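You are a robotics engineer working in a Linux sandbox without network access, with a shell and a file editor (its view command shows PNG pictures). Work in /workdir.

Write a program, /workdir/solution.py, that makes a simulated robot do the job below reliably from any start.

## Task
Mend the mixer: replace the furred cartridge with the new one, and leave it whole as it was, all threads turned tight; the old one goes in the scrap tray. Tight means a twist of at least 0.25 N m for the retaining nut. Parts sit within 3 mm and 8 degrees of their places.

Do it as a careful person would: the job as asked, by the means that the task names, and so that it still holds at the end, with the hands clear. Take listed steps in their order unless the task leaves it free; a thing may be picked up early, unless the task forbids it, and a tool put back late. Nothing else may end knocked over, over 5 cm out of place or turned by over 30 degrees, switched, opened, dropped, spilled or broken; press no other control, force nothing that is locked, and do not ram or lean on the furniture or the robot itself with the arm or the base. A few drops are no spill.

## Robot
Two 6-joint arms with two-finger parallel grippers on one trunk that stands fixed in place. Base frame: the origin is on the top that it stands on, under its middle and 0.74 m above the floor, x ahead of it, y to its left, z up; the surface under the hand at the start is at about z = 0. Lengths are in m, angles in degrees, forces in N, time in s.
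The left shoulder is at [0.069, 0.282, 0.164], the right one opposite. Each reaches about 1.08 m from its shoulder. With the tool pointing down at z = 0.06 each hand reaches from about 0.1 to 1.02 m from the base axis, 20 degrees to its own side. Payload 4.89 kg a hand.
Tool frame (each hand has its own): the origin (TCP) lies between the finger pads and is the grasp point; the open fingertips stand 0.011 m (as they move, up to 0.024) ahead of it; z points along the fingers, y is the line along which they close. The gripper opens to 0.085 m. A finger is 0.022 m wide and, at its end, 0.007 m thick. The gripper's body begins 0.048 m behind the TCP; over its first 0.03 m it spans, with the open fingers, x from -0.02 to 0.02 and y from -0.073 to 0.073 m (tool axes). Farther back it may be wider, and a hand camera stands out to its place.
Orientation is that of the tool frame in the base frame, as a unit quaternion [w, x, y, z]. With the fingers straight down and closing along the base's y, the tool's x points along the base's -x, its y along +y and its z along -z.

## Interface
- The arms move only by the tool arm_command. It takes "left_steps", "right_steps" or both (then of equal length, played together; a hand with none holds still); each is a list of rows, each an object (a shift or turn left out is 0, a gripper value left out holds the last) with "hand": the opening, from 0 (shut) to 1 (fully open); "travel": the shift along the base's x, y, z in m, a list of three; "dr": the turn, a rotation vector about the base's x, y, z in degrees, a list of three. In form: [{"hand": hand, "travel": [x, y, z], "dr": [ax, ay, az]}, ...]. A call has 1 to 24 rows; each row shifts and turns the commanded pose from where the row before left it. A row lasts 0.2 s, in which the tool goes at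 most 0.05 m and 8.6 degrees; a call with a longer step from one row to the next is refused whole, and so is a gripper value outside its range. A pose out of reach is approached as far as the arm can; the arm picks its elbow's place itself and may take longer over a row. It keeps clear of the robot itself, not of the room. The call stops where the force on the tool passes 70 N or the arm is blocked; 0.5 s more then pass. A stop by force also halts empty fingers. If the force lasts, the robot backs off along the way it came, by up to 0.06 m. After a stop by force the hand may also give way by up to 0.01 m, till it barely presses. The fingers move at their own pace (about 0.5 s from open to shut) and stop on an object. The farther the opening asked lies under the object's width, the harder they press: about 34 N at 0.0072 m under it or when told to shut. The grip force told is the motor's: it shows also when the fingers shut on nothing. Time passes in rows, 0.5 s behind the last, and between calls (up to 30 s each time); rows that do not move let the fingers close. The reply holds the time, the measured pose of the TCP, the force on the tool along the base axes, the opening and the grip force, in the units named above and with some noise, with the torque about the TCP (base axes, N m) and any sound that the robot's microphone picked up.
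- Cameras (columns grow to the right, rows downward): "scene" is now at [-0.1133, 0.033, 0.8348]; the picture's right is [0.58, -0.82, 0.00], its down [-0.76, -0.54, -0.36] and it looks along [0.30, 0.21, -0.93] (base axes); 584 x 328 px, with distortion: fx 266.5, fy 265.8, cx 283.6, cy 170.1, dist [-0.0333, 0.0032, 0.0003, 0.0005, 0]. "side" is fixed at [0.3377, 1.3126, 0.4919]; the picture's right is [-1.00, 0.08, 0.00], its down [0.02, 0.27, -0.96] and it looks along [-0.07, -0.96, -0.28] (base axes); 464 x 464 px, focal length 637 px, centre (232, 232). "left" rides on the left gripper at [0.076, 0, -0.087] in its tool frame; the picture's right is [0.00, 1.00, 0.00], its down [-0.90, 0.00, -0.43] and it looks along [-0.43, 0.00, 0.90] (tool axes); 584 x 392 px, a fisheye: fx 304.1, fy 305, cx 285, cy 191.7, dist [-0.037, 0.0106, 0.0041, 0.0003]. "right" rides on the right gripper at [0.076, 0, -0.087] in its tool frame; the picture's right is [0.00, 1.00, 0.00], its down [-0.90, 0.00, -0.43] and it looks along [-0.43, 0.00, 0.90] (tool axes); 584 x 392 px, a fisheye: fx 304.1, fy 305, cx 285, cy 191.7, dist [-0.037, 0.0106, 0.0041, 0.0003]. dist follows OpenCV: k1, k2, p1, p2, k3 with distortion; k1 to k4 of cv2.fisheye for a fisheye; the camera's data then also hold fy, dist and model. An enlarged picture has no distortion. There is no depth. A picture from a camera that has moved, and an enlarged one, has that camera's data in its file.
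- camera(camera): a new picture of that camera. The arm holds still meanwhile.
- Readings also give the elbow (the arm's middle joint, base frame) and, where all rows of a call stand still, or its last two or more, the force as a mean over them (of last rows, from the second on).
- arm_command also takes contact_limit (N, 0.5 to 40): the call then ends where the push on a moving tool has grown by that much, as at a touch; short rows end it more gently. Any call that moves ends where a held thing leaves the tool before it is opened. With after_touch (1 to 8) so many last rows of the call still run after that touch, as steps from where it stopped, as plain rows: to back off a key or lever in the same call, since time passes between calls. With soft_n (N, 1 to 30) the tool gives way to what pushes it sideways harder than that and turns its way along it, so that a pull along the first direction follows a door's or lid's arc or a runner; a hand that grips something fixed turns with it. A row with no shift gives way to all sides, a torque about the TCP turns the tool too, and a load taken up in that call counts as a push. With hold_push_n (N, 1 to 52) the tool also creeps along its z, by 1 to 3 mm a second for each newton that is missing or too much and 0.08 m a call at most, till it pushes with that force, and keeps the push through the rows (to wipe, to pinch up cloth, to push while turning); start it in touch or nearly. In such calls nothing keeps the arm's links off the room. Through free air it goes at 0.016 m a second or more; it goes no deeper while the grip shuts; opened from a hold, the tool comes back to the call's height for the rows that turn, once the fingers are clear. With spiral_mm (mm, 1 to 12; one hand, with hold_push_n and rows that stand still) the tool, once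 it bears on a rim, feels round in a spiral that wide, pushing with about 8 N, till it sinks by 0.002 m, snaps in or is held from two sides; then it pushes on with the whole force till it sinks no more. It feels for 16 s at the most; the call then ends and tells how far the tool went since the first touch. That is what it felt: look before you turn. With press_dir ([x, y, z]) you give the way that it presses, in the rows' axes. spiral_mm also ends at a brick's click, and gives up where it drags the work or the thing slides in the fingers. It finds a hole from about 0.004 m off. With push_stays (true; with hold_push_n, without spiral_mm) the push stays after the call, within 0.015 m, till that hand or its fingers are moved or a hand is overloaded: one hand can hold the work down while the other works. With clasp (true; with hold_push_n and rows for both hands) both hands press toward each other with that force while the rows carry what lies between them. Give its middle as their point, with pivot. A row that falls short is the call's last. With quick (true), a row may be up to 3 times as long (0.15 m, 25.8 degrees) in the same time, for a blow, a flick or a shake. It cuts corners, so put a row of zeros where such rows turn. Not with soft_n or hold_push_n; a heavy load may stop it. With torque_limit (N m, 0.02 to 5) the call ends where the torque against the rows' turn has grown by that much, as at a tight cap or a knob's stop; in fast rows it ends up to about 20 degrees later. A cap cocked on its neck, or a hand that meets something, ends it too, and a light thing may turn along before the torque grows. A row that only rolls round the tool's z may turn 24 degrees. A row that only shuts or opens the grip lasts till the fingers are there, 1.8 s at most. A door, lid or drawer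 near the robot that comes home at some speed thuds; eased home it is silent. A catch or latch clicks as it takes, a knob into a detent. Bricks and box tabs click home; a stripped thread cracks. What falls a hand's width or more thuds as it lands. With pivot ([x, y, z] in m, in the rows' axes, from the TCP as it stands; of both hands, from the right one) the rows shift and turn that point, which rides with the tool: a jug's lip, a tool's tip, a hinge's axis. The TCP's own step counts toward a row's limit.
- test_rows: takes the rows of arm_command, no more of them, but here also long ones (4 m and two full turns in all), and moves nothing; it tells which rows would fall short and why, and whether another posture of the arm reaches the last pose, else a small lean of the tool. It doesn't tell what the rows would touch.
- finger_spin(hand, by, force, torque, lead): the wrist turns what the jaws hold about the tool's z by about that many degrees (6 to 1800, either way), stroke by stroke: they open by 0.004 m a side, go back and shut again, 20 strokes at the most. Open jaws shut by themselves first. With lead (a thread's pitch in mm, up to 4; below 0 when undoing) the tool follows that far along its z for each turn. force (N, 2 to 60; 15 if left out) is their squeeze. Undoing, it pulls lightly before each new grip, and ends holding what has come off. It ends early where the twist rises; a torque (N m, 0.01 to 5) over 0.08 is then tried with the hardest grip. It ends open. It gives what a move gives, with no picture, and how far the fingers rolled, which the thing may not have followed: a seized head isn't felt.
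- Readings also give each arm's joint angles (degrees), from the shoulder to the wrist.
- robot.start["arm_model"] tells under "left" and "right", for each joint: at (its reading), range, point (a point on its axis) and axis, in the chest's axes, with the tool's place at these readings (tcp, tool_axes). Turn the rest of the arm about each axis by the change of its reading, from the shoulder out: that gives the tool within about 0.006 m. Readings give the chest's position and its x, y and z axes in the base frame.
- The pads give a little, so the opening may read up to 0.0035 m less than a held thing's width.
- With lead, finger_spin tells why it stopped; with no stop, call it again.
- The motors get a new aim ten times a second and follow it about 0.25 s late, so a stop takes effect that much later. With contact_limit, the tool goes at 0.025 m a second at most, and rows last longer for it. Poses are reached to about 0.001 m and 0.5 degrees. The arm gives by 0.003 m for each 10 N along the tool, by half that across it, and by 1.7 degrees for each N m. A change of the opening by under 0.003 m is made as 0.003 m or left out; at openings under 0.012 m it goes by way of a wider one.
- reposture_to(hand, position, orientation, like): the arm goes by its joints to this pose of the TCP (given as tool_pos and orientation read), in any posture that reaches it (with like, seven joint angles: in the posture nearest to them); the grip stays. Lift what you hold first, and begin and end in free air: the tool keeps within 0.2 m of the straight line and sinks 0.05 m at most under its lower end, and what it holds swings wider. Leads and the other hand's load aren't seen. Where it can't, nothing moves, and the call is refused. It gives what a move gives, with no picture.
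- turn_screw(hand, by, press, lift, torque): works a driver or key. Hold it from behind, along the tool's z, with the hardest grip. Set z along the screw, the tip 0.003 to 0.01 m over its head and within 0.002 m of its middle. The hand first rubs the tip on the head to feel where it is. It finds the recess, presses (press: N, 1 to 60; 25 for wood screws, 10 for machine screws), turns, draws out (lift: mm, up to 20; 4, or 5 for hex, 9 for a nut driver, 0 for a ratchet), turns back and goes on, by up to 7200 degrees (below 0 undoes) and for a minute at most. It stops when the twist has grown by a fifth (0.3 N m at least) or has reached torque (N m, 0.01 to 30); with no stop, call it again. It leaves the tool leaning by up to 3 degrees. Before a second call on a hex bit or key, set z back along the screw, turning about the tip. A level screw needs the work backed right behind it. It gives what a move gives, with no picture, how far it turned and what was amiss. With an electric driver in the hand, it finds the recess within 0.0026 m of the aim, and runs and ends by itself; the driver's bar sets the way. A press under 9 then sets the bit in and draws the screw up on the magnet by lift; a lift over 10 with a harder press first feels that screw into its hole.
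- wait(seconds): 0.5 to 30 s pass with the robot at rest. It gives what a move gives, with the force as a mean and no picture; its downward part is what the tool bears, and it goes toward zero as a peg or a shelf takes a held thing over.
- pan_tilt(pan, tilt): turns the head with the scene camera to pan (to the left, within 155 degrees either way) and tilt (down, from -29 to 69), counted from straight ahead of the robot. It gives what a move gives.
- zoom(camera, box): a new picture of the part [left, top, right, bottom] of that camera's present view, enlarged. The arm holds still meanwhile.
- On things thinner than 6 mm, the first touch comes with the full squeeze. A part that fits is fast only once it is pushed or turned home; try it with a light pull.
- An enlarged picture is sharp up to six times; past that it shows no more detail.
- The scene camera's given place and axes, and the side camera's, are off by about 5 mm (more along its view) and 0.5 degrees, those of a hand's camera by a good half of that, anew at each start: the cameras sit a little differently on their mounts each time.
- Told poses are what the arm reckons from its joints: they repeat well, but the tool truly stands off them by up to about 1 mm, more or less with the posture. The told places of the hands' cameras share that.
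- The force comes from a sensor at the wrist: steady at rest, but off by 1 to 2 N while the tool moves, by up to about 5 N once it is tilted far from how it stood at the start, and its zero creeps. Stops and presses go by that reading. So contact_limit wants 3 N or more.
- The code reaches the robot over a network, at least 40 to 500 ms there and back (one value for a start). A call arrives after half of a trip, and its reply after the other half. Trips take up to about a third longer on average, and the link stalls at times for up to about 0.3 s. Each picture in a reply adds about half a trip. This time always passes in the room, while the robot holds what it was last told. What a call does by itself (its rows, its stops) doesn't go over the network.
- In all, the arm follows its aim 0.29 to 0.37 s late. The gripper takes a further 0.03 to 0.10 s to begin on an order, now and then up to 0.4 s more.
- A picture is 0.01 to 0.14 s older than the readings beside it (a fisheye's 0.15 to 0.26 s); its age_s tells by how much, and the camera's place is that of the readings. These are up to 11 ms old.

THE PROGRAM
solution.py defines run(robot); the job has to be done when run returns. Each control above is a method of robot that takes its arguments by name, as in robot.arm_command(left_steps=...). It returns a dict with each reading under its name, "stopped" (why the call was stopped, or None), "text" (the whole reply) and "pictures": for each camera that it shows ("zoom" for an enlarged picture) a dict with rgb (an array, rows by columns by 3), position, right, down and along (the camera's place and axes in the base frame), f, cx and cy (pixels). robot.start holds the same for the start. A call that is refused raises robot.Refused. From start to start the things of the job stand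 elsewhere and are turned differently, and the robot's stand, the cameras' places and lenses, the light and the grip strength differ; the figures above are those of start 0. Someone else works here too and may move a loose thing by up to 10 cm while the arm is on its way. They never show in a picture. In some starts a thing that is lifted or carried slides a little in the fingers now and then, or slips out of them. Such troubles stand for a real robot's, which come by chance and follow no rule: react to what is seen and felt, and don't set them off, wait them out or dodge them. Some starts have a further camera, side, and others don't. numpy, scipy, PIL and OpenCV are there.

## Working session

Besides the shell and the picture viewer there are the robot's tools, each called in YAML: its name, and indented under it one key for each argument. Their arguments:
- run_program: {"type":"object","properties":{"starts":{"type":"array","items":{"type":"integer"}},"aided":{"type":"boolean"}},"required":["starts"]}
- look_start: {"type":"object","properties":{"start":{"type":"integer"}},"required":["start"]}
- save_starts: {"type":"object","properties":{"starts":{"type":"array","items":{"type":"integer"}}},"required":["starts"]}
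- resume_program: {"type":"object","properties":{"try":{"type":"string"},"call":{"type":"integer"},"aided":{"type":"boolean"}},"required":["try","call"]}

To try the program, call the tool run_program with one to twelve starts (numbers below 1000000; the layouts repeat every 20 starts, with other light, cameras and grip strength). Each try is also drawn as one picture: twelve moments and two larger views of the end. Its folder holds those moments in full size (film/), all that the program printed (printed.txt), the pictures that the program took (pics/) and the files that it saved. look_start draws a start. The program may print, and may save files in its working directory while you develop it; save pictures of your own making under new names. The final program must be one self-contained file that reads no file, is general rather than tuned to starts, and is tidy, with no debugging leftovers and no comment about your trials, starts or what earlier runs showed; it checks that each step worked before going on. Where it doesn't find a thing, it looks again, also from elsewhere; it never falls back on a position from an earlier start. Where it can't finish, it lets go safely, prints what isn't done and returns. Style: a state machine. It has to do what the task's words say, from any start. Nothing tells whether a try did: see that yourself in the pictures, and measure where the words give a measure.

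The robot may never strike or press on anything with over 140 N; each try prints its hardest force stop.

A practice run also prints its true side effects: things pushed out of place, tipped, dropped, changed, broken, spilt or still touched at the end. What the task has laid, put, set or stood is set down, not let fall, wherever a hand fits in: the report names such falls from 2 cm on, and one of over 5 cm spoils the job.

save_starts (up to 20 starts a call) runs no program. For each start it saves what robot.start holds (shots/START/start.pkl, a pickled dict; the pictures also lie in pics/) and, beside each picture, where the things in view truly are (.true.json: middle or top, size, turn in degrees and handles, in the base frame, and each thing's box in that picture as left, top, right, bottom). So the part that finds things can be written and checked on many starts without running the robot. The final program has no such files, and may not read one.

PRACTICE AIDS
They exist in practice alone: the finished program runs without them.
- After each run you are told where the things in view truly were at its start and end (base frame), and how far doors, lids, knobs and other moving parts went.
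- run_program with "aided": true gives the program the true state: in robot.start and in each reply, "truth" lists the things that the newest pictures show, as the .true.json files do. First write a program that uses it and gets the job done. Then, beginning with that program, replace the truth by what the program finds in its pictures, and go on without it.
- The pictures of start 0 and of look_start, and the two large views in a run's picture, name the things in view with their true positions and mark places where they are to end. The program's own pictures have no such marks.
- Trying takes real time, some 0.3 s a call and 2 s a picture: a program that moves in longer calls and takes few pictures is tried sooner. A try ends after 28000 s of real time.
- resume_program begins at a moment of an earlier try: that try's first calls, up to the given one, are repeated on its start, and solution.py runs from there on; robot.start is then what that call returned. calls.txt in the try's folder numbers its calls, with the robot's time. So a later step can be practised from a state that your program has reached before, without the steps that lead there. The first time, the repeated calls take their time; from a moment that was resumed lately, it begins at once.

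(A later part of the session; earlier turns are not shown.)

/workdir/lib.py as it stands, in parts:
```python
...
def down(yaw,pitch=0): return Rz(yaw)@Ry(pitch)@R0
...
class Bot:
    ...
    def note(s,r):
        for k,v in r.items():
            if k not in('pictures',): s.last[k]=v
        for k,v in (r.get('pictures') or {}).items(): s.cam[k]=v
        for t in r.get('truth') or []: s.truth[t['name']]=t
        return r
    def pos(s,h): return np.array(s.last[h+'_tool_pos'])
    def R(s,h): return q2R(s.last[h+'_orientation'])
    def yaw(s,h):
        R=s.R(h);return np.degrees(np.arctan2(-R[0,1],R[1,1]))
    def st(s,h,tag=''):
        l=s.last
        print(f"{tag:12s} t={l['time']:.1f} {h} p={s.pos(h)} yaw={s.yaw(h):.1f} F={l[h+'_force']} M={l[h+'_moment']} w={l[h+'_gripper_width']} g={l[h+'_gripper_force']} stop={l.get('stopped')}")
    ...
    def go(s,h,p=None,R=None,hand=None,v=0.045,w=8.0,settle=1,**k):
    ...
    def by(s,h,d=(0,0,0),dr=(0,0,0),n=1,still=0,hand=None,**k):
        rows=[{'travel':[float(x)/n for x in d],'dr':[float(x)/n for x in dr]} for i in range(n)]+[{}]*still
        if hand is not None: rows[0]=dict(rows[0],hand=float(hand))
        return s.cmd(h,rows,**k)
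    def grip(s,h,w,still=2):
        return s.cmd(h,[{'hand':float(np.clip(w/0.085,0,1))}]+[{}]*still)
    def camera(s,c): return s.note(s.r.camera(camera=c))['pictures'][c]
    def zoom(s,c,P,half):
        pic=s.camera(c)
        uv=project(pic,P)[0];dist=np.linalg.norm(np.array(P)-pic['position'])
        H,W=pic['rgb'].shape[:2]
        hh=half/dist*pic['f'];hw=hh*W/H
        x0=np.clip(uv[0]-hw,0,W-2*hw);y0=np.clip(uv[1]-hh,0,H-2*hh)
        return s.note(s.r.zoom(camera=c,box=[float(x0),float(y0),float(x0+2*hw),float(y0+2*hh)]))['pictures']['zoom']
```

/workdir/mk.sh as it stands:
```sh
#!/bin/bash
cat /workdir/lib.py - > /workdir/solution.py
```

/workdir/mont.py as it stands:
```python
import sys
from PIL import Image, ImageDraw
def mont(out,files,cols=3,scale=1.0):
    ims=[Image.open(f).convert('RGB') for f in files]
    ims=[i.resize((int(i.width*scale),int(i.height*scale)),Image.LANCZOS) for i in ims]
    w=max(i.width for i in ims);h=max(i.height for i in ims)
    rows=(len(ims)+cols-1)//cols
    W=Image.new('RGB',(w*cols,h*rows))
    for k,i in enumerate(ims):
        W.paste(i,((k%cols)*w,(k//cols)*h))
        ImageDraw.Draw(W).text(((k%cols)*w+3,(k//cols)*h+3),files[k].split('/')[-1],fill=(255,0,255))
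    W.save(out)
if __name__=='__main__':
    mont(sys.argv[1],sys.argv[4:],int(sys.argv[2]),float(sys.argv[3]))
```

run_program:
  starts: [6]
  aided: true

```text
start 6: the program ran to its end; ended at 11 s after 20 calls; force stops 0; side effects: none; picture: runs/003_start6/film.png
truly, at the start (base frame, m): guest room mixer middle [0.224, -0.001, 0.064], turned -122.0 degrees; new cartridge middle [0.256, 0.309, 0.038], turned -72.0 degrees; dome cover middle [0.244, -0.014, 0.131], turned -122.0 degrees; tap lever middle [0.216, 0.004, 0.167], turned -122.0 degrees; scrap top [0.363, -0.214, 0.004], turned -113.0 degrees; plant bay light switch middle [0.46, -0.505, 0.344], turned to 18.0 degrees (shut 0.0, open 18.0); mixer leaflet middle [0.492, 0.42, 0.133], turned -93.0 degrees; scrap tray middle [0.363, -0.214, 0.015], turned -113.0 degrees
truly, at the end (base frame, m): guest room mixer middle [0.224, -0.001, 0.064], turned -122.0 degrees; new cartridge middle [0.256, 0.309, 0.038], turned -72.0 degrees; dome cover middle [0.244, -0.014, 0.131], turned -122.0 degrees; tap lever middle [0.216, 0.004, 0.167], turned -122.0 degrees; scrap top [0.363, -0.214, 0.004], turned -113.0 degrees; spares tray middle [0.257, 0.309, 0.006], turned -72.0 degrees; mixer leaflet middle [0.492, 0.42, 0.133], turned -93.0 degrees; scrap tray middle [0.363, -0.214, 0.015], turned -113.0 degrees; shampoo miniature middle [0.0, -0.31, 0.009], turned -91.0 degrees; tape carton middle [0.26, -0.41, 0.021], turned -79.0 degrees
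truly, parts that move: plant bay light switch turns from 0 (shut) to 18 (open) degrees: 18 at the start, 18 to 18 on the way, 18 at the end
.0111, -0.4109, 0.5831]
chest position: [0.0, -0.0001, 0.1639]
chest axes: [[1.0, 0.0, 0.0], [0.0, 1.0, 0.0], [0.0, 0.0, 1.0]]
head pan, tilt: [1.3, 66.2]
time: 2.4
left_tool_pos: [0.3602, 0.3501, 0.3]
left_orientation: [0.131, -0.002, 0.991, 0.001]
left_force: [-0.1, -1.2, 0.1]
left_moment: [0.2, -0.01, 0.03]
left_gripper_width: 0.0852
left_gripper_force: 0.1
left_joint angles: [-16.1, -41.2, 0.0, 127.5, 100.9, 86.0, -15.5]
left_elbow: [-0.2071, 0.335, 0.4839]
right_tool_pos: [0.4751, -0.2982, 0.4271]
right_orientation: [0.0, 0.0, 1.0, 0.0]
right_force: [0.1, -0.2, -0.1]
right_moment: [0.02, 0.0, 0.02]
right_gripper_width: 0.0852
right_gripper_force: 0.1
right_joint angles: [-1.7, -9.6, 0.0, 86.9, 77.3, 90.0, -1.7]
right_elbow: [-0.0111, -0.4109, 0.5831]
left joints allow a turn about the tool's z of: [160.0, -190.0]
chest position: [0.0, -0.0001, 0.1639]
chest axes: [[1.0, 0.0001, 0.0], [-0.0001, 1.0, 0.0], [0.0, 0.0, 1.0]]
head pan, tilt: [1.3, 66.2]
dict_keys(['stopped', 'text', 'time', 'left_tool_pos', 'left_orientation', 'left_force', 'left_moment', 'left_gripper_width', 'left_gripper_force', 'left_joint angles', 'left_elbow', 'right_tool_pos', 'right_orientation', 'right_force', 'right_moment', 'right_gripper_width', 'right_gripper_force', 'right_joint angles', 'right_elbow', "left joints allow a turn about the tool's z of", 'chest position', 'chest axes', 'head pan, tilt', 'truth', 'pictures']) dict_keys([])
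             t=6.6 left p=[0.2565 0.3091 0.1102] yaw=-0.1 F=[-0.5, -0.3, -0.2] M=[0.04, -0.08, 0.01] w=0.0852 g=0.1 stop=None
             t=10.8 right p=[ 0.2447 -0.0141  0.2294] yaw=-0.0 F=[0.3, -0.1, 0.1] M=[0.02, 0.03, 0.03] w=0.0852 g=0.1 stop=None
time: 10.8
left_tool_pos: [0.2565, 0.3091, 0.1102]
left_orientation: [0.0, 0.001, 1.0, -0.002]
left_force: [-0.3, 0.2, -0.2]
left_moment: [-0.05, -0.05, 0.01]
left_gripper_width: 0.0852
left_gripper_force: 0.0
left_joint angles: [-7.2, -43.4, 0.0, 151.3, 107.8, 89.8, -7.3]
left_elbow: [-0.2288, 0.3759, 0.473]
right_tool_pos: [0.2447, -0.0141, 0.2294]
right_orientation: [0.0, 0.0, 1.0, 0.0]
right_force: [0.3, -0.1, 0.1]
right_moment: [0.02, 0.03, 0.03]
right_gripper_width: 0.0852
right_gripper_force: 0.1
right_joint angles: [48.1, -6.7, 0.0, 113.7, 107.0, 90.0, 48.0]
right_elbow: [0.022, -0.452, 0.5861]
right joints allow a turn about the tool's z of: [120.0, -220.0]
chest position: [0.0, -0.0001, 0.1639]
chest axes: [[1.0, 0.0, 0.0], [0.0, 1.0, 0.0], [0.0, 0.0, 1.0]]
head pan, tilt: [1.3, 66.2]
```

```bash
cd /workdir; ls runs/003_start6/pics/*.png; python3 mont.py v/a.png 3 1 runs/003_start6/pics/*zoom*.png runs/003_start6/pics/01*_{left,right}.png
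```

```text
runs/003_start6/pics/000_left.png
runs/003_start6/pics/000_right.png
runs/003_start6/pics/000_scene.png
runs/003_start6/pics/000_side.png
runs/003_start6/pics/002_left.png
runs/003_start6/pics/003_left.png
runs/003_start6/pics/004_zoom.png
runs/003_start6/pics/005_left.png
runs/003_start6/pics/006_zoom.png
runs/003_start6/pics/007_left.png
runs/003_start6/pics/008_zoom.png
runs/003_start6/pics/009_left.png
runs/003_start6/pics/010_zoom.png
runs/003_start6/pics/014_left.png
runs/003_start6/pics/015_zoom.png
runs/003_start6/pics/019_right.png
runs/003_start6/pics/020_zoom.png
runs/003_start6/pics/021_side.png
runs/003_start6/pics/022_zoom.png
```

View /workdir/v/a.png

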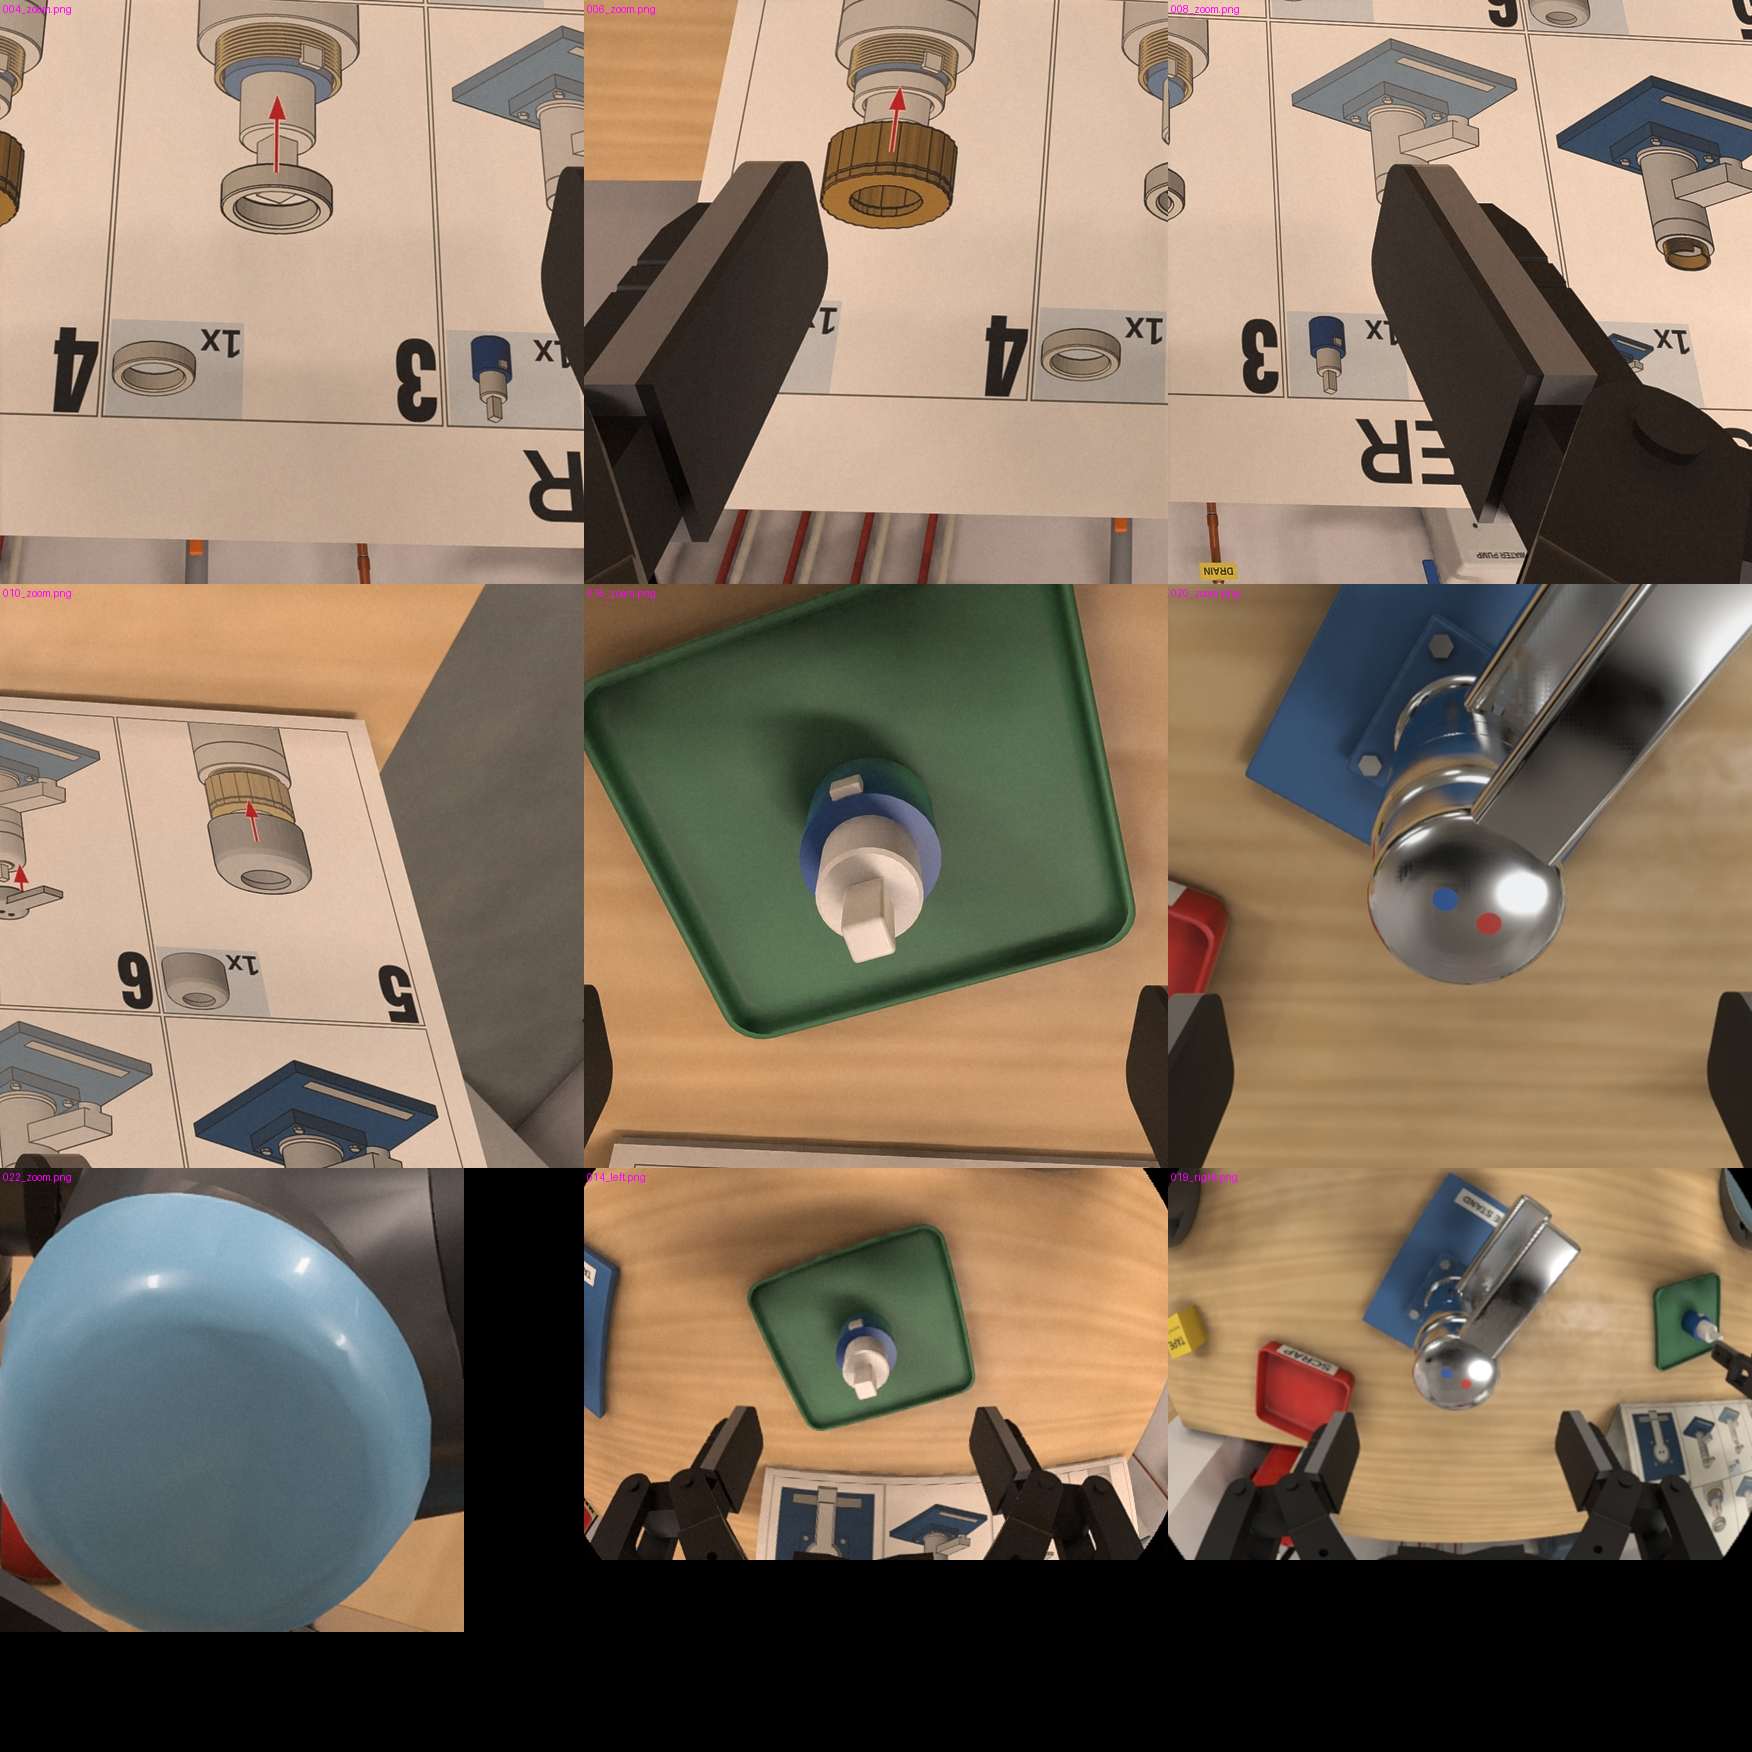

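```bash
cd /workdir; cat runs/003_start6/pics/019_right.json; echo; cat runs/003_start6/pics/020_zoom.json; echo
./mk.sh <<'EOF'
def run(robot):
    b=Bot(robot);h='right'
    A=np.array(b.truth['dome cover']['centre']);psi=b.truth['dome cover']['yaw']+90
    b.go(h,[A[0],A[1],0.3],down(psi))
    b.go(h,[A[0],A[1],0.23],down(psi),hand=0.8)
    b.go(h,[A[0],A[1],0.176],down(psi),v=0.02);b.st(h,'at')
    b.grip(h,0);b.st(h,'grip')
    b.zoom('side',A+[0,0,0.0],0.07)
    for i in range(14):
        r=b.by(h,[0,0,0.002],still=2);b.st(h,'pull')
        if 'sound' in r['text']:print(r['text'])
    b.zoom('side',A+[0,0,0.0],0.07)
    b.by(h,[0,0,0.03],n=3,still=2);b.st(h,'up')
    b.zoom('side',A+[0,0,0.03],0.07)
    b.zoom(h,A+[0,0,0.03],0.06)
    print(b.last['truth'])
EOF
```

```text
{"position": [0.1686, -0.0143, 0.3162], "right": [-0.002, 1.0, -0.0002], "down": [0.9037, 0.0018, 0.4283], "along": [0.4283, 0.0007, -0.9037], "f": 304.1, "cx": 285.0, "cy": 191.7, "fy": 305.0, "dist": [-0.037, 0.0106, 0.0041, 0.0003], "model": "fisheye", "age_s": 0.239}
{"position": [0.1686, -0.0143, 0.3162], "right": [-0.002, 1.0, -0.0001], "down": [0.9036, 0.0018, 0.4283], "along": [0.4283, 0.0007, -0.9036], "f": 688.3, "cx": 290.7, "cy": 284.1, "age_s": 0.245}
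```

run_program:
  starts: [6]
  aided: true

```text
start 6: the program ran to its end; ended at 28 s after 27 calls; force stops 0; side effects: mx lever is still touched; picture: runs/004_start6/film.png
truly, at the start (base frame, m): guest room mixer middle [0.224, -0.001, 0.064], turned -122.0 degrees; new cartridge middle [0.256, 0.309, 0.038], turned -72.0 degrees; dome cover middle [0.244, -0.014, 0.131], turned -122.0 degrees; tap lever middle [0.216, 0.004, 0.167], turned -122.0 degrees; scrap top [0.363, -0.214, 0.004], turned -113.0 degrees; plant bay light switch middle [0.46, -0.505, 0.344], turned to 18.0 degrees (shut 0.0, open 18.0); mixer leaflet middle [0.492, 0.42, 0.133], turned -93.0 degrees; scrap tray middle [0.363, -0.214, 0.015], turned -113.0 degrees
truly, at the end (base frame, m): guest room mixer middle [0.224, -0.001, 0.064], turned -123.0 degrees; new cartridge middle [0.256, 0.309, 0.038], turned -72.0 degrees; dome cover middle [0.244, -0.014, 0.131], turned -123.0 degrees; tap lever middle [0.216, 0.003, 0.225], turned -123.0 degrees; furred cartridge middle [0.243, -0.014, 0.133], turned -123.0 degrees; scrap top [0.363, -0.214, 0.004], turned -113.0 degrees; scrap tray middle [0.363, -0.214, 0.015], turned -113.0 degrees; spares tray middle [0.257, 0.309, 0.006], turned -72.0 degrees; mixer leaflet middle [0.492, 0.42, 0.133], turned -93.0 degrees; shampoo miniature middle [0.0, -0.31, 0.009], turned -91.0 degrees; tape carton middle [0.26, -0.41, 0.021], turned -79.0 degrees
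truly, parts that move: plant bay light switch turns from 0 (shut) to 18 (open) degrees: 18 at the start, 18 to 18 on the way, 18 at the end
1, -1.2] M=[-0.03, -0.01, 0.0] w=0.048 g=36.7 stop=None
pull         t=18.9 right p=[ 0.2441 -0.0143  0.1937] yaw=-32.2 F=[-0.2, -0.1, -1.5] M=[-0.01, -0.05, 0.0] w=0.048 g=37.8 stop=None
pull         t=20.1 right p=[ 0.2441 -0.014   0.1958] yaw=-32.2 F=[0.2, 0.0, -1.5] M=[0.01, 0.0, 0.0] w=0.048 g=37.6 stop=None
pull         t=21.4 right p=[ 0.2442 -0.0142  0.1979] yaw=-32.2 F=[0.2, 0.3, -1.4] M=[-0.05, 0.01, -0.01] w=0.048 g=37.5 stop=None
pull         t=22.7 right p=[ 0.244  -0.0143  0.2   ] yaw=-32.2 F=[-0.1, 0.2, -1.1] M=[-0.04, -0.03, -0.02] w=0.048 g=37.3 stop=None
pull         t=24.0 right p=[ 0.2441 -0.0142  0.2016] yaw=-32.2 F=[0.3, 0.1, -1.3] M=[-0.02, 0.02, 0.0] w=0.048 g=38.4 stop=None
pull         t=25.3 right p=[ 0.2442 -0.0144  0.2044] yaw=-32.2 F=[0.7, 0.0, -1.5] M=[0.0, 0.07, -0.01] w=0.048 g=37.3 stop=None
up           t=27.2 right p=[ 0.244  -0.0146  0.2333] yaw=-32.2 F=[-0.2, 0.1, -1.7] M=[-0.01, -0.03, -0.02] w=0.048 g=37.8 stop=None
[{'name': 'guest room mixer', 'centre': [0.224, -0.001, 0.064], 'size': [0.15, 0.188, 0.127], 'yaw': -123.0, 'tilt': 0, 'foot_top_z': [0.0, 0.127]}, {'name': 'new cartridge', 'centre': [0.256, 0.309, 0.038], 'size': [0.035, 0.037, 0.068], 'yaw': -72.0, 'tilt': 0, 'foot_top_z': [0.004, 0.072]}, {'name': 'dome cover', 'centre': [0.244, -0.014, 0.131], 'size': [0.052, 0.052, 0.032], 'yaw': -123.0, 'tilt': 0, 'foot_top_z': [0.115, 0.148]}, {'name': 'tap lever', 'centre': [0.216, 0.003, 0.225], 'size': [0.048, 0.116, 0.032], 'yaw': -123.0, 'tilt': 0, 'foot_top_z': [0.209, 0.241]}, {'name': 'furred cartridge', 'centre': [0.243, -0.014, 0.133], 'size': [0.035, 0.037, 0.068], 'yaw': -123.0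, 'tilt': 0, 'foot_top_z': [0.099, 0.167]}, {'name': 'scrap', 'top': [0.363, -0.214, 0.004], 'size': [0.124, 0.114], 'yaw': -113.0}, {'name': 'scrap tray', 'centre': [0.363, -0.214, 0.015], 'size': [0.13, 0.12, 0.03], 'yaw': -113.0, 'tilt': 0, 'foot_top_z': [0.0, 0.03]}, {'name': 'spares tray', 'centre': [0.257, 0.309, 0.006], 'size': [0.13, 0.12, 0.012], 'yaw': -72.0, 'tilt': 0, 'foot_top_z': [0.0, 0.012]}, {'name': 'mixer leaflet', 'centre': [0.492, 0.42, 0.133], 'size': [0.42, 0.193, 0.265], 'yaw': -93.0, 'tilt': 0, 'foot_top_z': [0.0, 0.265]}, {'name': 'shampoo miniature', 'centre': [0.0, -0.31, 0.009], 'size': [0.064, 0.032, 0.017], 'yaw': -91.0, 'tilt': 0, 'foot_top_z': [0.0, 0.017]}, {'name': 'tape carton', 'centre': [0.26, -0.41, 0.021], 'size': [0.06, 0.058, 0.042], 'yaw': -79.0, 'tilt': 0, 'foot_top_z': [0.0, 0.042]}]
```

```bash
cd /workdir; head -12 runs/004_start6/printed.txt; python3 mont.py v/a.png 4 0.8 runs/004_start6/pics/*zoom*.png
```

```text
at           t=5.5 right p=[ 0.2436 -0.0148  0.1759] yaw=-32.0 F=[0.3, -0.1, 0.2] M=[0.02, 0.02, 0.03] w=0.0684 g=0.1 stop=None
grip         t=6.9 right p=[ 0.244  -0.0143  0.1767] yaw=-32.2 F=[-0.4, -0.3, 3.2] M=[0.01, -0.03, 0.01] w=0.048 g=37.4 stop=None
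pull         t=8.5 right p=[ 0.244  -0.0143  0.1767] yaw=-32.2 F=[0.5, 0.2, -2.7] M=[0.02, 0.0, 0.0] w=0.048 g=38.1 stop=None
pull         t=9.8 right p=[ 0.244  -0.0143  0.1767] yaw=-32.2 F=[0.3, 0.6, -9.4] M=[0.0, -0.05, 0.0] w=0.048 g=37.0 stop=None
pull         t=11.1 right p=[ 0.244  -0.0143  0.1767] yaw=-32.2 F=[0.6, 0.9, -15.8] M=[0.02, -0.03, 0.0] w=0.048 g=37.0 stop=None
pull         t=12.4 right p=[ 0.2441 -0.014   0.1836] yaw=-32.2 F=[0.2, 0.0, -1.4] M=[-0.02, 0.01, 0.0] w=0.048 g=37.6 stop=None
pull         t=13.7 right p=[ 0.2439 -0.0142  0.1858] yaw=-32.2 F=[0.3, -0.2, -1.5] M=[0.02, 0.01, 0.0] w=0.048 g=37.7 stop=None
pull         t=15.0 right p=[ 0.2442 -0.0142  0.1873] yaw=-32.2 F=[0.1, -0.3, -1.5] M=[0.05, -0.01, -0.01] w=0.048 g=37.8 stop=None
pull         t=16.3 right p=[ 0.2441 -0.0144  0.1895] yaw=-32.2 F=[0.1, 0.3, -0.9] M=[-0.05, -0.01, 0.0] w=0.048 g=37.3 stop=None
pull         t=17.6 right p=[ 0.2442 -0.0143  0.1915] yaw=-32.2 F=[0.1, 0.1, -1.2] M=[-0.03, -0.01, 0.0] w=0.048 g=36.7 stop=None
pull         t=18.9 right p=[ 0.2441 -0.0143  0.1937] yaw=-32.2 F=[-0.2, -0.1, -1.5] M=[-0.01, -0.05, 0.0] w=0.048 g=37.8 stop=None
pull         t=20.1 right p=[ 0.2441 -0.014   0.1958] yaw=-32.2 F=[0.2, 0.0, -1.5] M=[0.01, 0.0, 0.0] w=0.048 g=37.6 stop=None
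```

View /workdir/v/a.png

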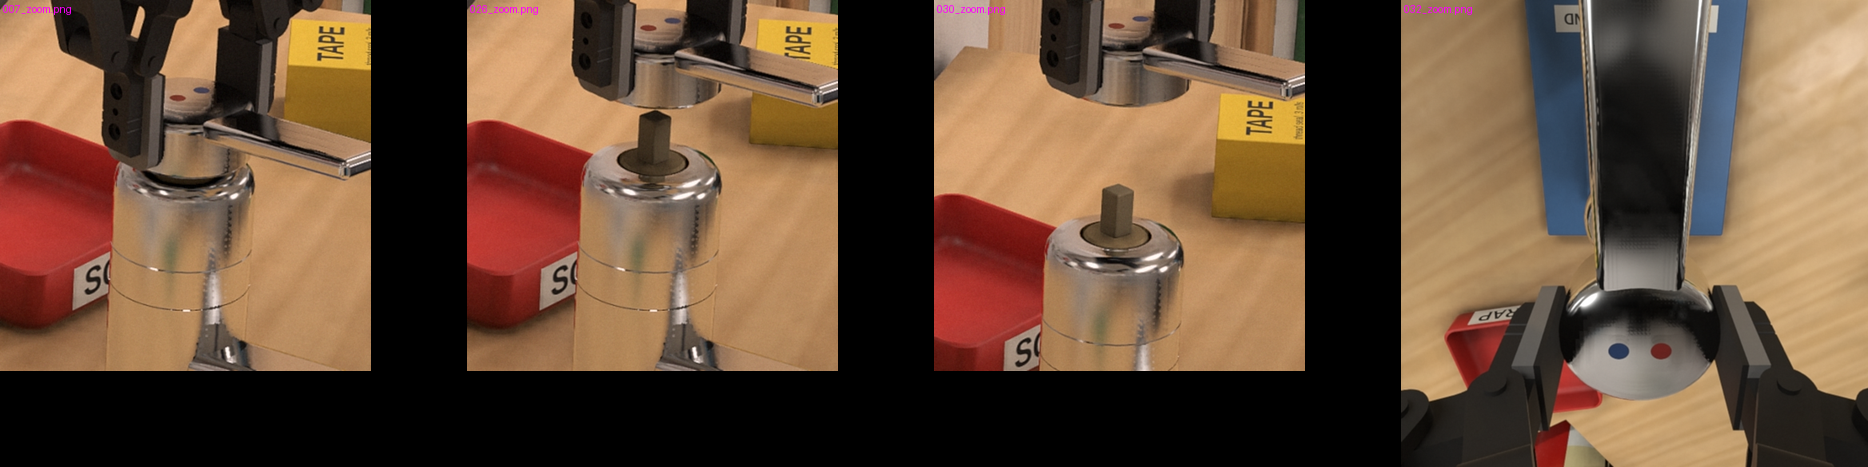

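```bash
cd /workdir; 
./mk.sh <<'EOF'
def tr(b,*names):
    for t in b.last.get('truth') or []:
        if t['name'] in names or not any(k in t['name'] for k in ('scrap','leaflet','shampoo','tape','switch','spares')): print('   ',t['name'],t.get('centre'),t.get('size'),t.get('yaw'),t.get('tilt'),t.get('foot_top_z'))
def run(robot):
    b=Bot(robot);h='right'
    A=np.array([0.244,-0.0143]);psi=-32
    b.go(h,[0.44,0.0,0.23],down(0))
    b.go(h,[0.44,0.0,0.04],down(0));b.st(h,'low')
    r=b.by(h,[0,0,-0.03],n=15,contact_limit=4);b.st(h,'set')
    b.grip(h,0.066);b.st(h,'open')
    b.go(h,[0.44,0.0,0.23],down(0));b.camera(h);tr(b)
    b.go(h,[*A,0.23],down(psi),hand=0.8)
    b.zoom(h,[*A,0.15],0.04)
    b.go(h,[*A,0.143],down(psi),v=0.02);b.st(h,'at')
    b.grip(h,0);b.st(h,'grip')
    for i in range(2):
        r=b.by(h,[0,0,0.002],still=2);b.st(h,'pull')
    r=b.by(h,[0,0,-0.002],still=2);b.st(h,'back')
    for i in range(8):
        r=b.by(h,dr=[0,0,2 if i<4 else 8],still=2);b.st(h,'turn')
    b.zoom('side',[*A,0.13],0.07);tr(b)
EOF
```

```text
(no output)
```

resume_program:
  try: "runs/004_start6"
  call: 27
  aided: true

```text
start 6: the program ran to its end; ended at 57 s after 24 calls; force stops 0; side effects: mx dome is still touched; picture: runs/005_start6/film.png
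truly, at the start (base frame, m): guest room mixer middle [0.224, -0.001, 0.064], turned -122.0 degrees; new cartridge middle [0.256, 0.309, 0.038], turned -72.0 degrees; dome cover middle [0.244, -0.014, 0.131], turned -122.0 degrees; tap lever middle [0.216, 0.004, 0.167], turned -122.0 degrees; scrap top [0.363, -0.214, 0.004], turned -113.0 degrees; plant bay light switch middle [0.46, -0.505, 0.344], turned to 18.0 degrees (shut 0.0, open 18.0); mixer leaflet middle [0.492, 0.42, 0.133], turned -93.0 degrees; scrap tray middle [0.363, -0.214, 0.015], turned -113.0 degrees
truly, at the end (base frame, m): guest room mixer middle [0.224, -0.001, 0.064], turned -122.0 degrees; new cartridge middle [0.256, 0.309, 0.038], turned -72.0 degrees; retaining nut middle [0.244, -0.014, 0.13], turned -122.0 degrees; dome cover middle [0.244, -0.014, 0.133], turned -83.0 degrees; tap lever middle [0.368, -0.013, 0.012], turned 12.0 degrees; furred cartridge middle [0.243, -0.014, 0.133], turned -122.0 degrees; scrap top [0.363, -0.214, 0.004], turned -113.0 degrees; scrap tray middle [0.363, -0.214, 0.015], turned -113.0 degrees; spares tray middle [0.257, 0.309, 0.006], turned -72.0 degrees; shampoo miniature middle [0.0, -0.31, 0.009], turned -91.0 degrees; tape carton middle [0.26, -0.41, 0.021], turned -79.0 degrees; mixer leaflet middle [0.492, 0.42, 0.133], turned -93.0 degrees
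truly, parts that move: plant bay light switch turns from 0 (shut) to 18 (open) degrees: 18 at the start, 18 to 18 on the way, 18 at the end
33, 0.033, 0.008] -123.0 0 [0.129, 0.137]
    retaining nut [0.244, -0.014, 0.13] [0.047, 0.047, 0.022] -123.0 0 [0.119, 0.141]
    dome cover [0.244, -0.014, 0.131] [0.052, 0.052, 0.032] -123.0 0 [0.115, 0.148]
    tap lever [0.368, -0.013, 0.012] [0.048, 0.116, 0.032] 12.0 176 [-0.009, 0.032]
    furred cartridge [0.243, -0.014, 0.133] [0.035, 0.037, 0.068] -123.0 0 [0.099, 0.167]
at           t=40.5 right p=[ 0.2442 -0.0143  0.1429] yaw=-31.9 F=[0.3, -0.2, 0.0] M=[0.05, 0.04, 0.03] w=0.0691 g=0.0 stop=None
grip         t=42.0 right p=[ 0.2441 -0.0146  0.143 ] yaw=-32.0 F=[0.0, 0.0, -0.1] M=[0.0, -0.01, 0.02] w=0.052 g=37.2 stop=None
pull         t=43.3 right p=[ 0.2441 -0.0146  0.143 ] yaw=-32.0 F=[0.5, 0.6, -6.9] M=[0.02, 0.0, 0.02] w=0.052 g=37.8 stop=None
pull         t=44.6 right p=[ 0.2441 -0.0146  0.1431] yaw=-32.0 F=[0.7, 0.6, -13.8] M=[0.07, 0.0, 0.02] w=0.052 g=36.6 stop=None
back         t=45.9 right p=[ 0.2441 -0.0146  0.1431] yaw=-32.0 F=[0.1, 0.3, -7.2] M=[-0.03, 0.02, 0.02] w=0.052 g=37.9 stop=None
turn         t=47.2 right p=[ 0.2441 -0.0146  0.1431] yaw=-30.1 F=[0.0, 0.3, -6.8] M=[0.01, -0.02, -0.03] w=0.052 g=37.7 stop=None
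turn         t=48.5 right p=[ 0.2442 -0.0146  0.1431] yaw=-28.1 F=[-0.1, 0.3, -7.3] M=[0.02, -0.04, -0.02] w=0.052 g=37.5 stop=None
turn         t=49.8 right p=[ 0.2442 -0.0146  0.1431] yaw=-26.1 F=[0.2, -0.2, -6.3] M=[0.06, 0.02, -0.04] w=0.052 g=37.7 stop=None
turn         t=51.0 right p=[ 0.2442 -0.0146  0.1431] yaw=-23.9 F=[0.4, 0.1, -6.3] M=[0.04, 0.02, -0.05] w=0.052 g=37.5 stop=None
turn         t=52.3 right p=[ 0.2444 -0.0146  0.1452] yaw=-16.0 F=[0.2, 0.2, -0.7] M=[-0.03, 0.04, 0.0] w=0.052 g=37.6 stop=None
turn         t=53.6 right p=[ 0.2444 -0.0146  0.145 ] yaw=-7.9 F=[-0.3, -0.4, -0.4] M=[0.07, -0.04, 0.0] w=0.052 g=38.2 stop=None
turn         t=54.9 right p=[ 0.2444 -0.0146  0.1449] yaw=0.2 F=[0.1, -0.3, -0.4] M=[0.05, 0.03, 0.01] w=0.052 g=37.5 stop=None
turn         t=56.2 right p=[ 0.2444 -0.0146  0.1447] yaw=8.3 F=[0.1, -0.1, -0.5] M=[0.03, -0.01, 0.01] w=0.052 g=37.5 stop=None
    guest room mixer [0.224, -0.001, 0.064] [0.15, 0.188, 0.127] -122.0 0 [0.0, 0.127]
    new cartridge [0.256, 0.309, 0.038] [0.035, 0.037, 0.068] -72.0 0 [0.004, 0.072]
    dome cover [0.244, -0.014, 0.133] [0.052, 0.052, 0.032] -83.0 0 [0.117, 0.149]
    tap lever [0.368, -0.013, 0.012] [0.048, 0.116, 0.032] 12.0 176 [-0.009, 0.032]
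    furred cartridge [0.243, -0.014, 0.133] [0.035, 0.037, 0.068] -122.0 0 [0.099, 0.167]
```

```bash
cd /workdir; head -14 runs/005_start6/printed.txt; ls runs/005_start6/pics | tail -20; cat runs/005_start6/calls.txt | tail -26
```

```text
low          t=30.4 right p=[ 0.4196 -0.0013  0.2254] yaw=-3.3 F=[0.1, -0.2, -0.7] M=[0.04, -0.01, 0.01] w=0.048 g=37.6 stop=None
set          t=34.1 right p=[ 0.4195 -0.0013  0.2236] yaw=-3.3 F=[0.2, -0.3, -0.7] M=[0.04, 0.01, 0.02] w=0.048 g=38.0 stop=None
open         t=35.6 right p=[ 0.4195 -0.0013  0.2235] yaw=-3.3 F=[0.2, 0.2, 0.6] M=[-0.02, 0.04, 0.02] w=0.066 g=0.0 stop=None
    guest room mixer [0.224, -0.001, 0.064] [0.15, 0.188, 0.127] -123.0 0 [0.0, 0.127]
    new cartridge [0.256, 0.309, 0.038] [0.035, 0.037, 0.068] -72.0 0 [0.004, 0.072]
    thrust ring [0.244, -0.014, 0.133] [0.033, 0.033, 0.008] -123.0 0 [0.129, 0.137]
    retaining nut [0.244, -0.014, 0.13] [0.047, 0.047, 0.022] -123.0 0 [0.119, 0.141]
    dome cover [0.244, -0.014, 0.131] [0.052, 0.052, 0.032] -123.0 0 [0.115, 0.148]
    tap lever [0.368, -0.013, 0.012] [0.048, 0.116, 0.032] 12.0 176 [-0.009, 0.032]
    furred cartridge [0.243, -0.014, 0.133] [0.035, 0.037, 0.068] -123.0 0 [0.099, 0.167]
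at           t=40.5 right p=[ 0.2442 -0.0143  0.1429] yaw=-31.9 F=[0.3, -0.2, 0.0] M=[0.05, 0.04, 0.03] w=0.0691 g=0.0 stop=None
grip         t=42.0 right p=[ 0.2441 -0.0146  0.143 ] yaw=-32.0 F=[0.0, 0.0, -0.1] M=[0.0, -0.01, 0.02] w=0.052 g=37.2 stop=None
pull         t=43.3 right p=[ 0.2441 -0.0146  0.143 ] yaw=-32.0 F=[0.5, 0.6, -6.9] M=[0.02, 0.0, 0.02] w=0.052 g=37.8 stop=None
pull         t=44.6 right p=[ 0.2441 -0.0146  0.1431] yaw=-32.0 F=[0.7, 0.6, -13.8] M=[0.07, 0.0, 0.02] w=0.052 g=36.6 stop=None
033_zoom.json
033_zoom.png
040_right.json
040_right.png
042_right.json
042_right.png
043_zoom.json
043_zoom.png
061_side.json
061_side.png
062_zoom.json
062_zoom.png
26 27.6 s camera
27 27.8 s zoom
28 29.5 s arm_command
29 30.4 s arm_command
30 34.1 s arm_command
31 35.6 s arm_command
32 36.5 s arm_command
33 36.6 s camera
34 38.4 s arm_command
35 38.5 s camera
36 38.6 s zoom
37 40.5 s arm_command
38 42.0 s arm_command
39 43.3 s arm_command
40 44.6 s arm_command
41 45.9 s arm_command
42 47.2 s arm_command
43 48.5 s arm_command
44 49.8 s arm_command
45 51.0 s arm_command
46 52.3 s arm_command
47 53.6 s arm_command
48 54.9 s arm_command
49 56.2 s arm_command
50 56.3 s camera
51 56.4 s zoom
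```

View /workdir/runs/005_start6/film.png

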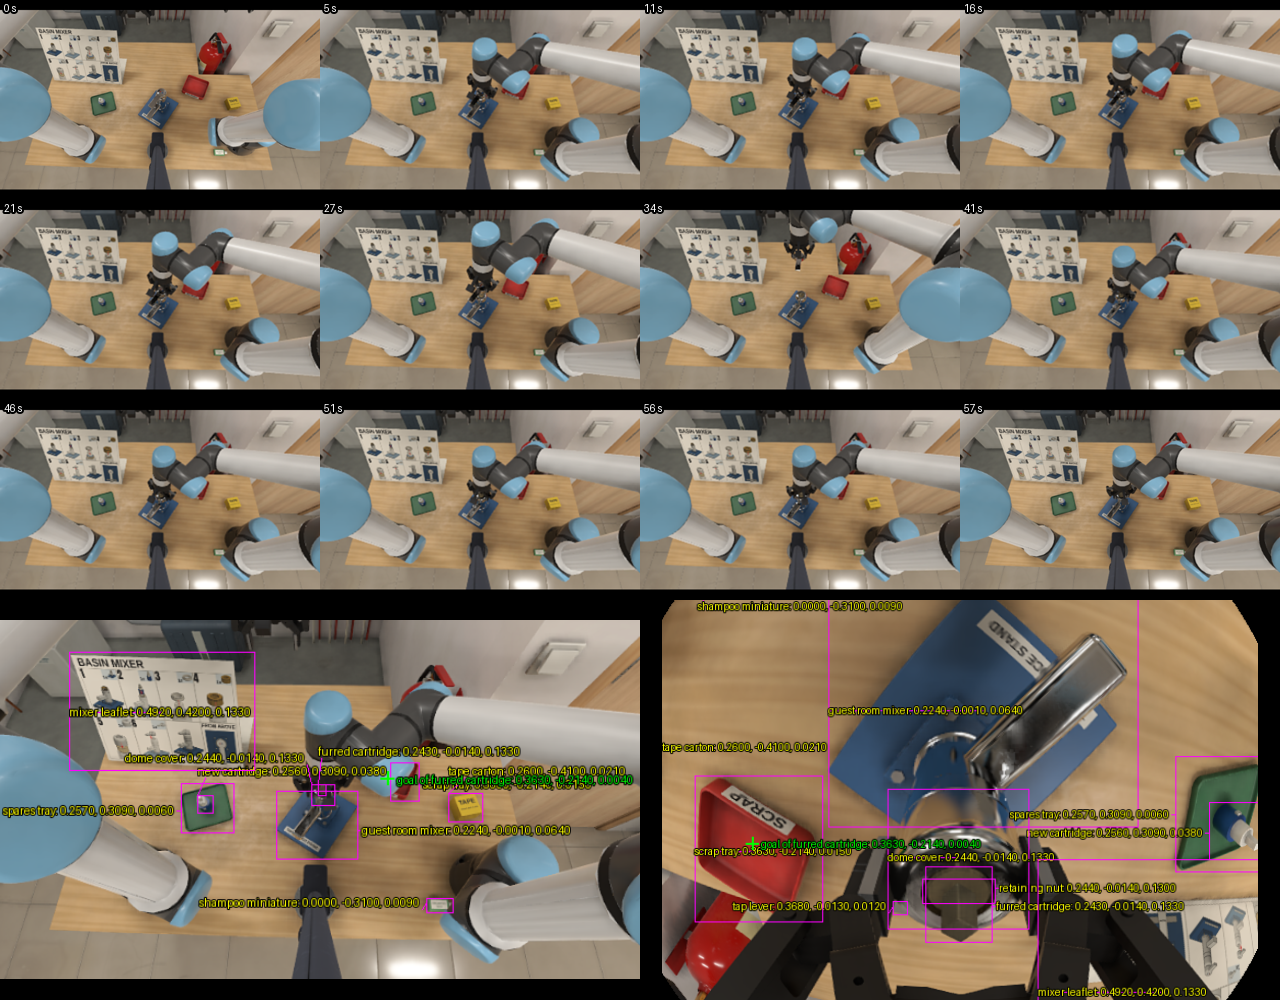

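```bash
cd /workdir; python3 - <<'EOF'
s=open('lib.py').read()
s=s.replace("""        for t in r.get('truth') or []: s.truth[t['name']]=t
""","""        for t in r.get('truth') or []: s.truth[t['name']]=t
        for ln in r.get('text','').split('\\n'):
            if ln and not ln.startswith(('time:','left_','right_','chest','head pan','left joints','right joints')) and 'times; it has' not in ln and 'picture' not in ln[:12]: print('   >>',ln)
""")
s+='''
def tr(b,*names):
    for t in b.last.get('truth') or []:
        if (t['name'] in names) if names else not any(k in t['name'] for k in ('scrap','leaflet','shampoo','tape','switch','spares')): print('   ',t['name'],t.get('centre'),t.get('size'),t.get('yaw'),t.get('tilt'),t.get('foot_top_z'))
'''
open('lib.py','w').write(s)
EOF
./mk.sh <<'EOF'
def run(robot):
    b=Bot(robot);h='right'
    A=np.array([0.244,-0.0143]);psi=-32
    b.go('left',[0.35,0.5,0.4],down(0))
    b.go(h,[0.44,0.0,0.23],down(0))
    b.go(h,[0.44,0.0,0.04],down(0));b.st(h,'low')
    r=b.by(h,[0,0,-0.03],n=15,contact_limit=4);b.st(h,'set')
    b.grip(h,0.066);b.st(h,'open')
    b.go(h,[0.44,0.0,0.23],down(0));b.camera(h);tr(b,'tap lever')
    b.go(h,[*A,0.23],down(psi),hand=0.8)
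    b.zoom(h,[*A,0.15],0.04)
    b.go(h,[*A,0.143],down(psi),v=0.02);b.st(h,'at')
    b.grip(h,0);b.st(h,'grip')
    for i in range(8):
        r=b.by(h,[0,0,0.001],still=2);b.st(h,'pull')
    b.by(h,[0,0,0.06],n=6,still=2);b.st(h,'up')
    b.zoom('side',[*A,0.15],0.06);tr(b)
    b.zoom(h,[*A,0.17],0.06)
EOF
```

```text
(no output)
```

resume_program:
  try: "runs/004_start6"
  call: 27
  aided: true

```text
start 6: the program ran to its end; ended at 59 s after 25 calls; force stops 0; side effects: mx dome is still touched; picture: runs/006_start6/film.png
truly, at the start (base frame, m): guest room mixer middle [0.224, -0.001, 0.064], turned -122.0 degrees; new cartridge middle [0.256, 0.309, 0.038], turned -72.0 degrees; dome cover middle [0.244, -0.014, 0.131], turned -122.0 degrees; tap lever middle [0.216, 0.004, 0.167], turned -122.0 degrees; scrap top [0.363, -0.214, 0.004], turned -113.0 degrees; plant bay light switch middle [0.46, -0.505, 0.344], turned to 18.0 degrees (shut 0.0, open 18.0); mixer leaflet middle [0.492, 0.42, 0.133], turned -93.0 degrees; scrap tray middle [0.363, -0.214, 0.015], turned -113.0 degrees
truly, at the end (base frame, m): guest room mixer middle [0.224, -0.002, 0.064], turned -123.0 degrees; new cartridge middle [0.256, 0.309, 0.038], turned -72.0 degrees; retaining nut middle [0.244, -0.014, 0.13], turned -123.0 degrees; dome cover middle [0.244, -0.015, 0.199], turned -122.0 degrees; tap lever middle [0.407, 0.001, 0.016], turned -91.0 degrees; furred cartridge middle [0.243, -0.014, 0.133], turned -123.0 degrees; scrap top [0.363, -0.214, 0.004], turned -113.0 degrees; scrap tray middle [0.363, -0.214, 0.015], turned -113.0 degrees; mixer leaflet middle [0.492, 0.42, 0.133], turned -93.0 degrees; spares tray middle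 [0.257, 0.309, 0.006], turned -72.0 degrees; shampoo miniature middle [0.0, -0.31, 0.009], turned -91.0 degrees; tape carton middle [0.26, -0.41, 0.021], turned -79.0 degrees
truly, parts that move: plant bay light switch turns from 0 (shut) to 18 (open) degrees: 18 at the start, 18 to 18 on the way, 18 at the end
got
set          t=37.0 right p=[0.4402 0.0005 0.0256] yaw=-0.3 F=[0.5, -0.4, 0.9] M=[0.04, 0.06, 0.02] w=0.048 g=37.8 stop=stopped in row 10 (right hand): the force on the tool changed by as much as was asked; the commanded pose now lies on the row's line, as far along as the tool got
open         t=38.5 right p=[0.4402 0.0005 0.0256] yaw=-0.3 F=[0.2, -0.5, 0.7] M=[0.08, 0.02, 0.01] w=0.066 g=0.0 stop=None
   >> taken
    tap lever [0.407, 0.001, 0.016] [0.048, 0.116, 0.032] -91.0 0 [0.0, 0.032]
   >> taken
at           t=44.6 right p=[ 0.2449 -0.0142  0.1428] yaw=-31.9 F=[0.1, -0.2, 0.0] M=[0.04, -0.01, 0.02] w=0.0691 g=0.1 stop=None
grip         t=46.1 right p=[ 0.2446 -0.0147  0.1432] yaw=-32.0 F=[1.4, 2.3, 0.2] M=[-0.56, 0.19, -0.02] w=0.052 g=37.3 stop=None
pull         t=47.4 right p=[ 0.2446 -0.0147  0.1432] yaw=-32.0 F=[2.3, 3.0, 0.0] M=[-0.44, 0.16, 0.04] w=0.052 g=37.3 stop=None
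   >> heard: pop
pull         t=48.6 right p=[ 0.2447 -0.0148  0.1446] yaw=-32.0 F=[0.1, -0.6, -0.1] M=[0.1, 0.01, 0.01] w=0.052 g=37.2 stop=None
pull         t=50.0 right p=[ 0.2447 -0.0147  0.1453] yaw=-32.0 F=[0.0, -0.1, -0.5] M=[0.03, -0.01, 0.01] w=0.052 g=38.1 stop=None
pull         t=51.2 right p=[ 0.2446 -0.0144  0.1461] yaw=-32.0 F=[0.4, 0.1, -0.4] M=[0.01, 0.05, 0.0] w=0.052 g=37.6 stop=None
pull         t=52.5 right p=[ 0.2446 -0.0146  0.147 ] yaw=-32.0 F=[0.4, 0.2, -0.7] M=[-0.01, 0.05, -0.01] w=0.052 g=37.5 stop=None
pull         t=53.8 right p=[ 0.2445 -0.0147  0.1479] yaw=-32.0 F=[-0.1, -0.4, -0.7] M=[0.06, -0.03, -0.01] w=0.052 g=37.3 stop=None
pull         t=55.1 right p=[ 0.2448 -0.0146  0.1497] yaw=-32.0 F=[0.1, -0.2, -0.8] M=[0.04, 0.01, -0.01] w=0.052 g=37.6 stop=None
pull         t=56.4 right p=[ 0.2446 -0.0147  0.1506] yaw=-32.0 F=[0.4, -0.3, -0.4] M=[0.06, 0.02, -0.01] w=0.052 g=37.3 stop=None
up           t=58.7 right p=[ 0.2446 -0.0147  0.2101] yaw=-32.0 F=[0.4, 0.2, -0.7] M=[-0.02, 0.05, -0.01] w=0.052 g=37.6 stop=None
   >> taken
    guest room mixer [0.224, -0.002, 0.064] [0.15, 0.188, 0.127] -123.0 0 [0.0, 0.127]
    new cartridge [0.256, 0.309, 0.038] [0.035, 0.037, 0.068] -72.0 0 [0.004, 0.072]
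    retaining nut [0.244, -0.014, 0.13] [0.047, 0.047, 0.022] -123.0 0 [0.119, 0.141]
    dome cover [0.244, -0.015, 0.199] [0.052, 0.052, 0.032] -122.0 0 [0.182, 0.215]
    tap lever [0.407, 0.001, 0.016] [0.048, 0.116, 0.032] -91.0 0 [0.0, 0.032]
    furred cartridge [0.243, -0.014, 0.133] [0.035, 0.037, 0.068] -123.0 0 [0.099, 0.167]
   >> taken
```

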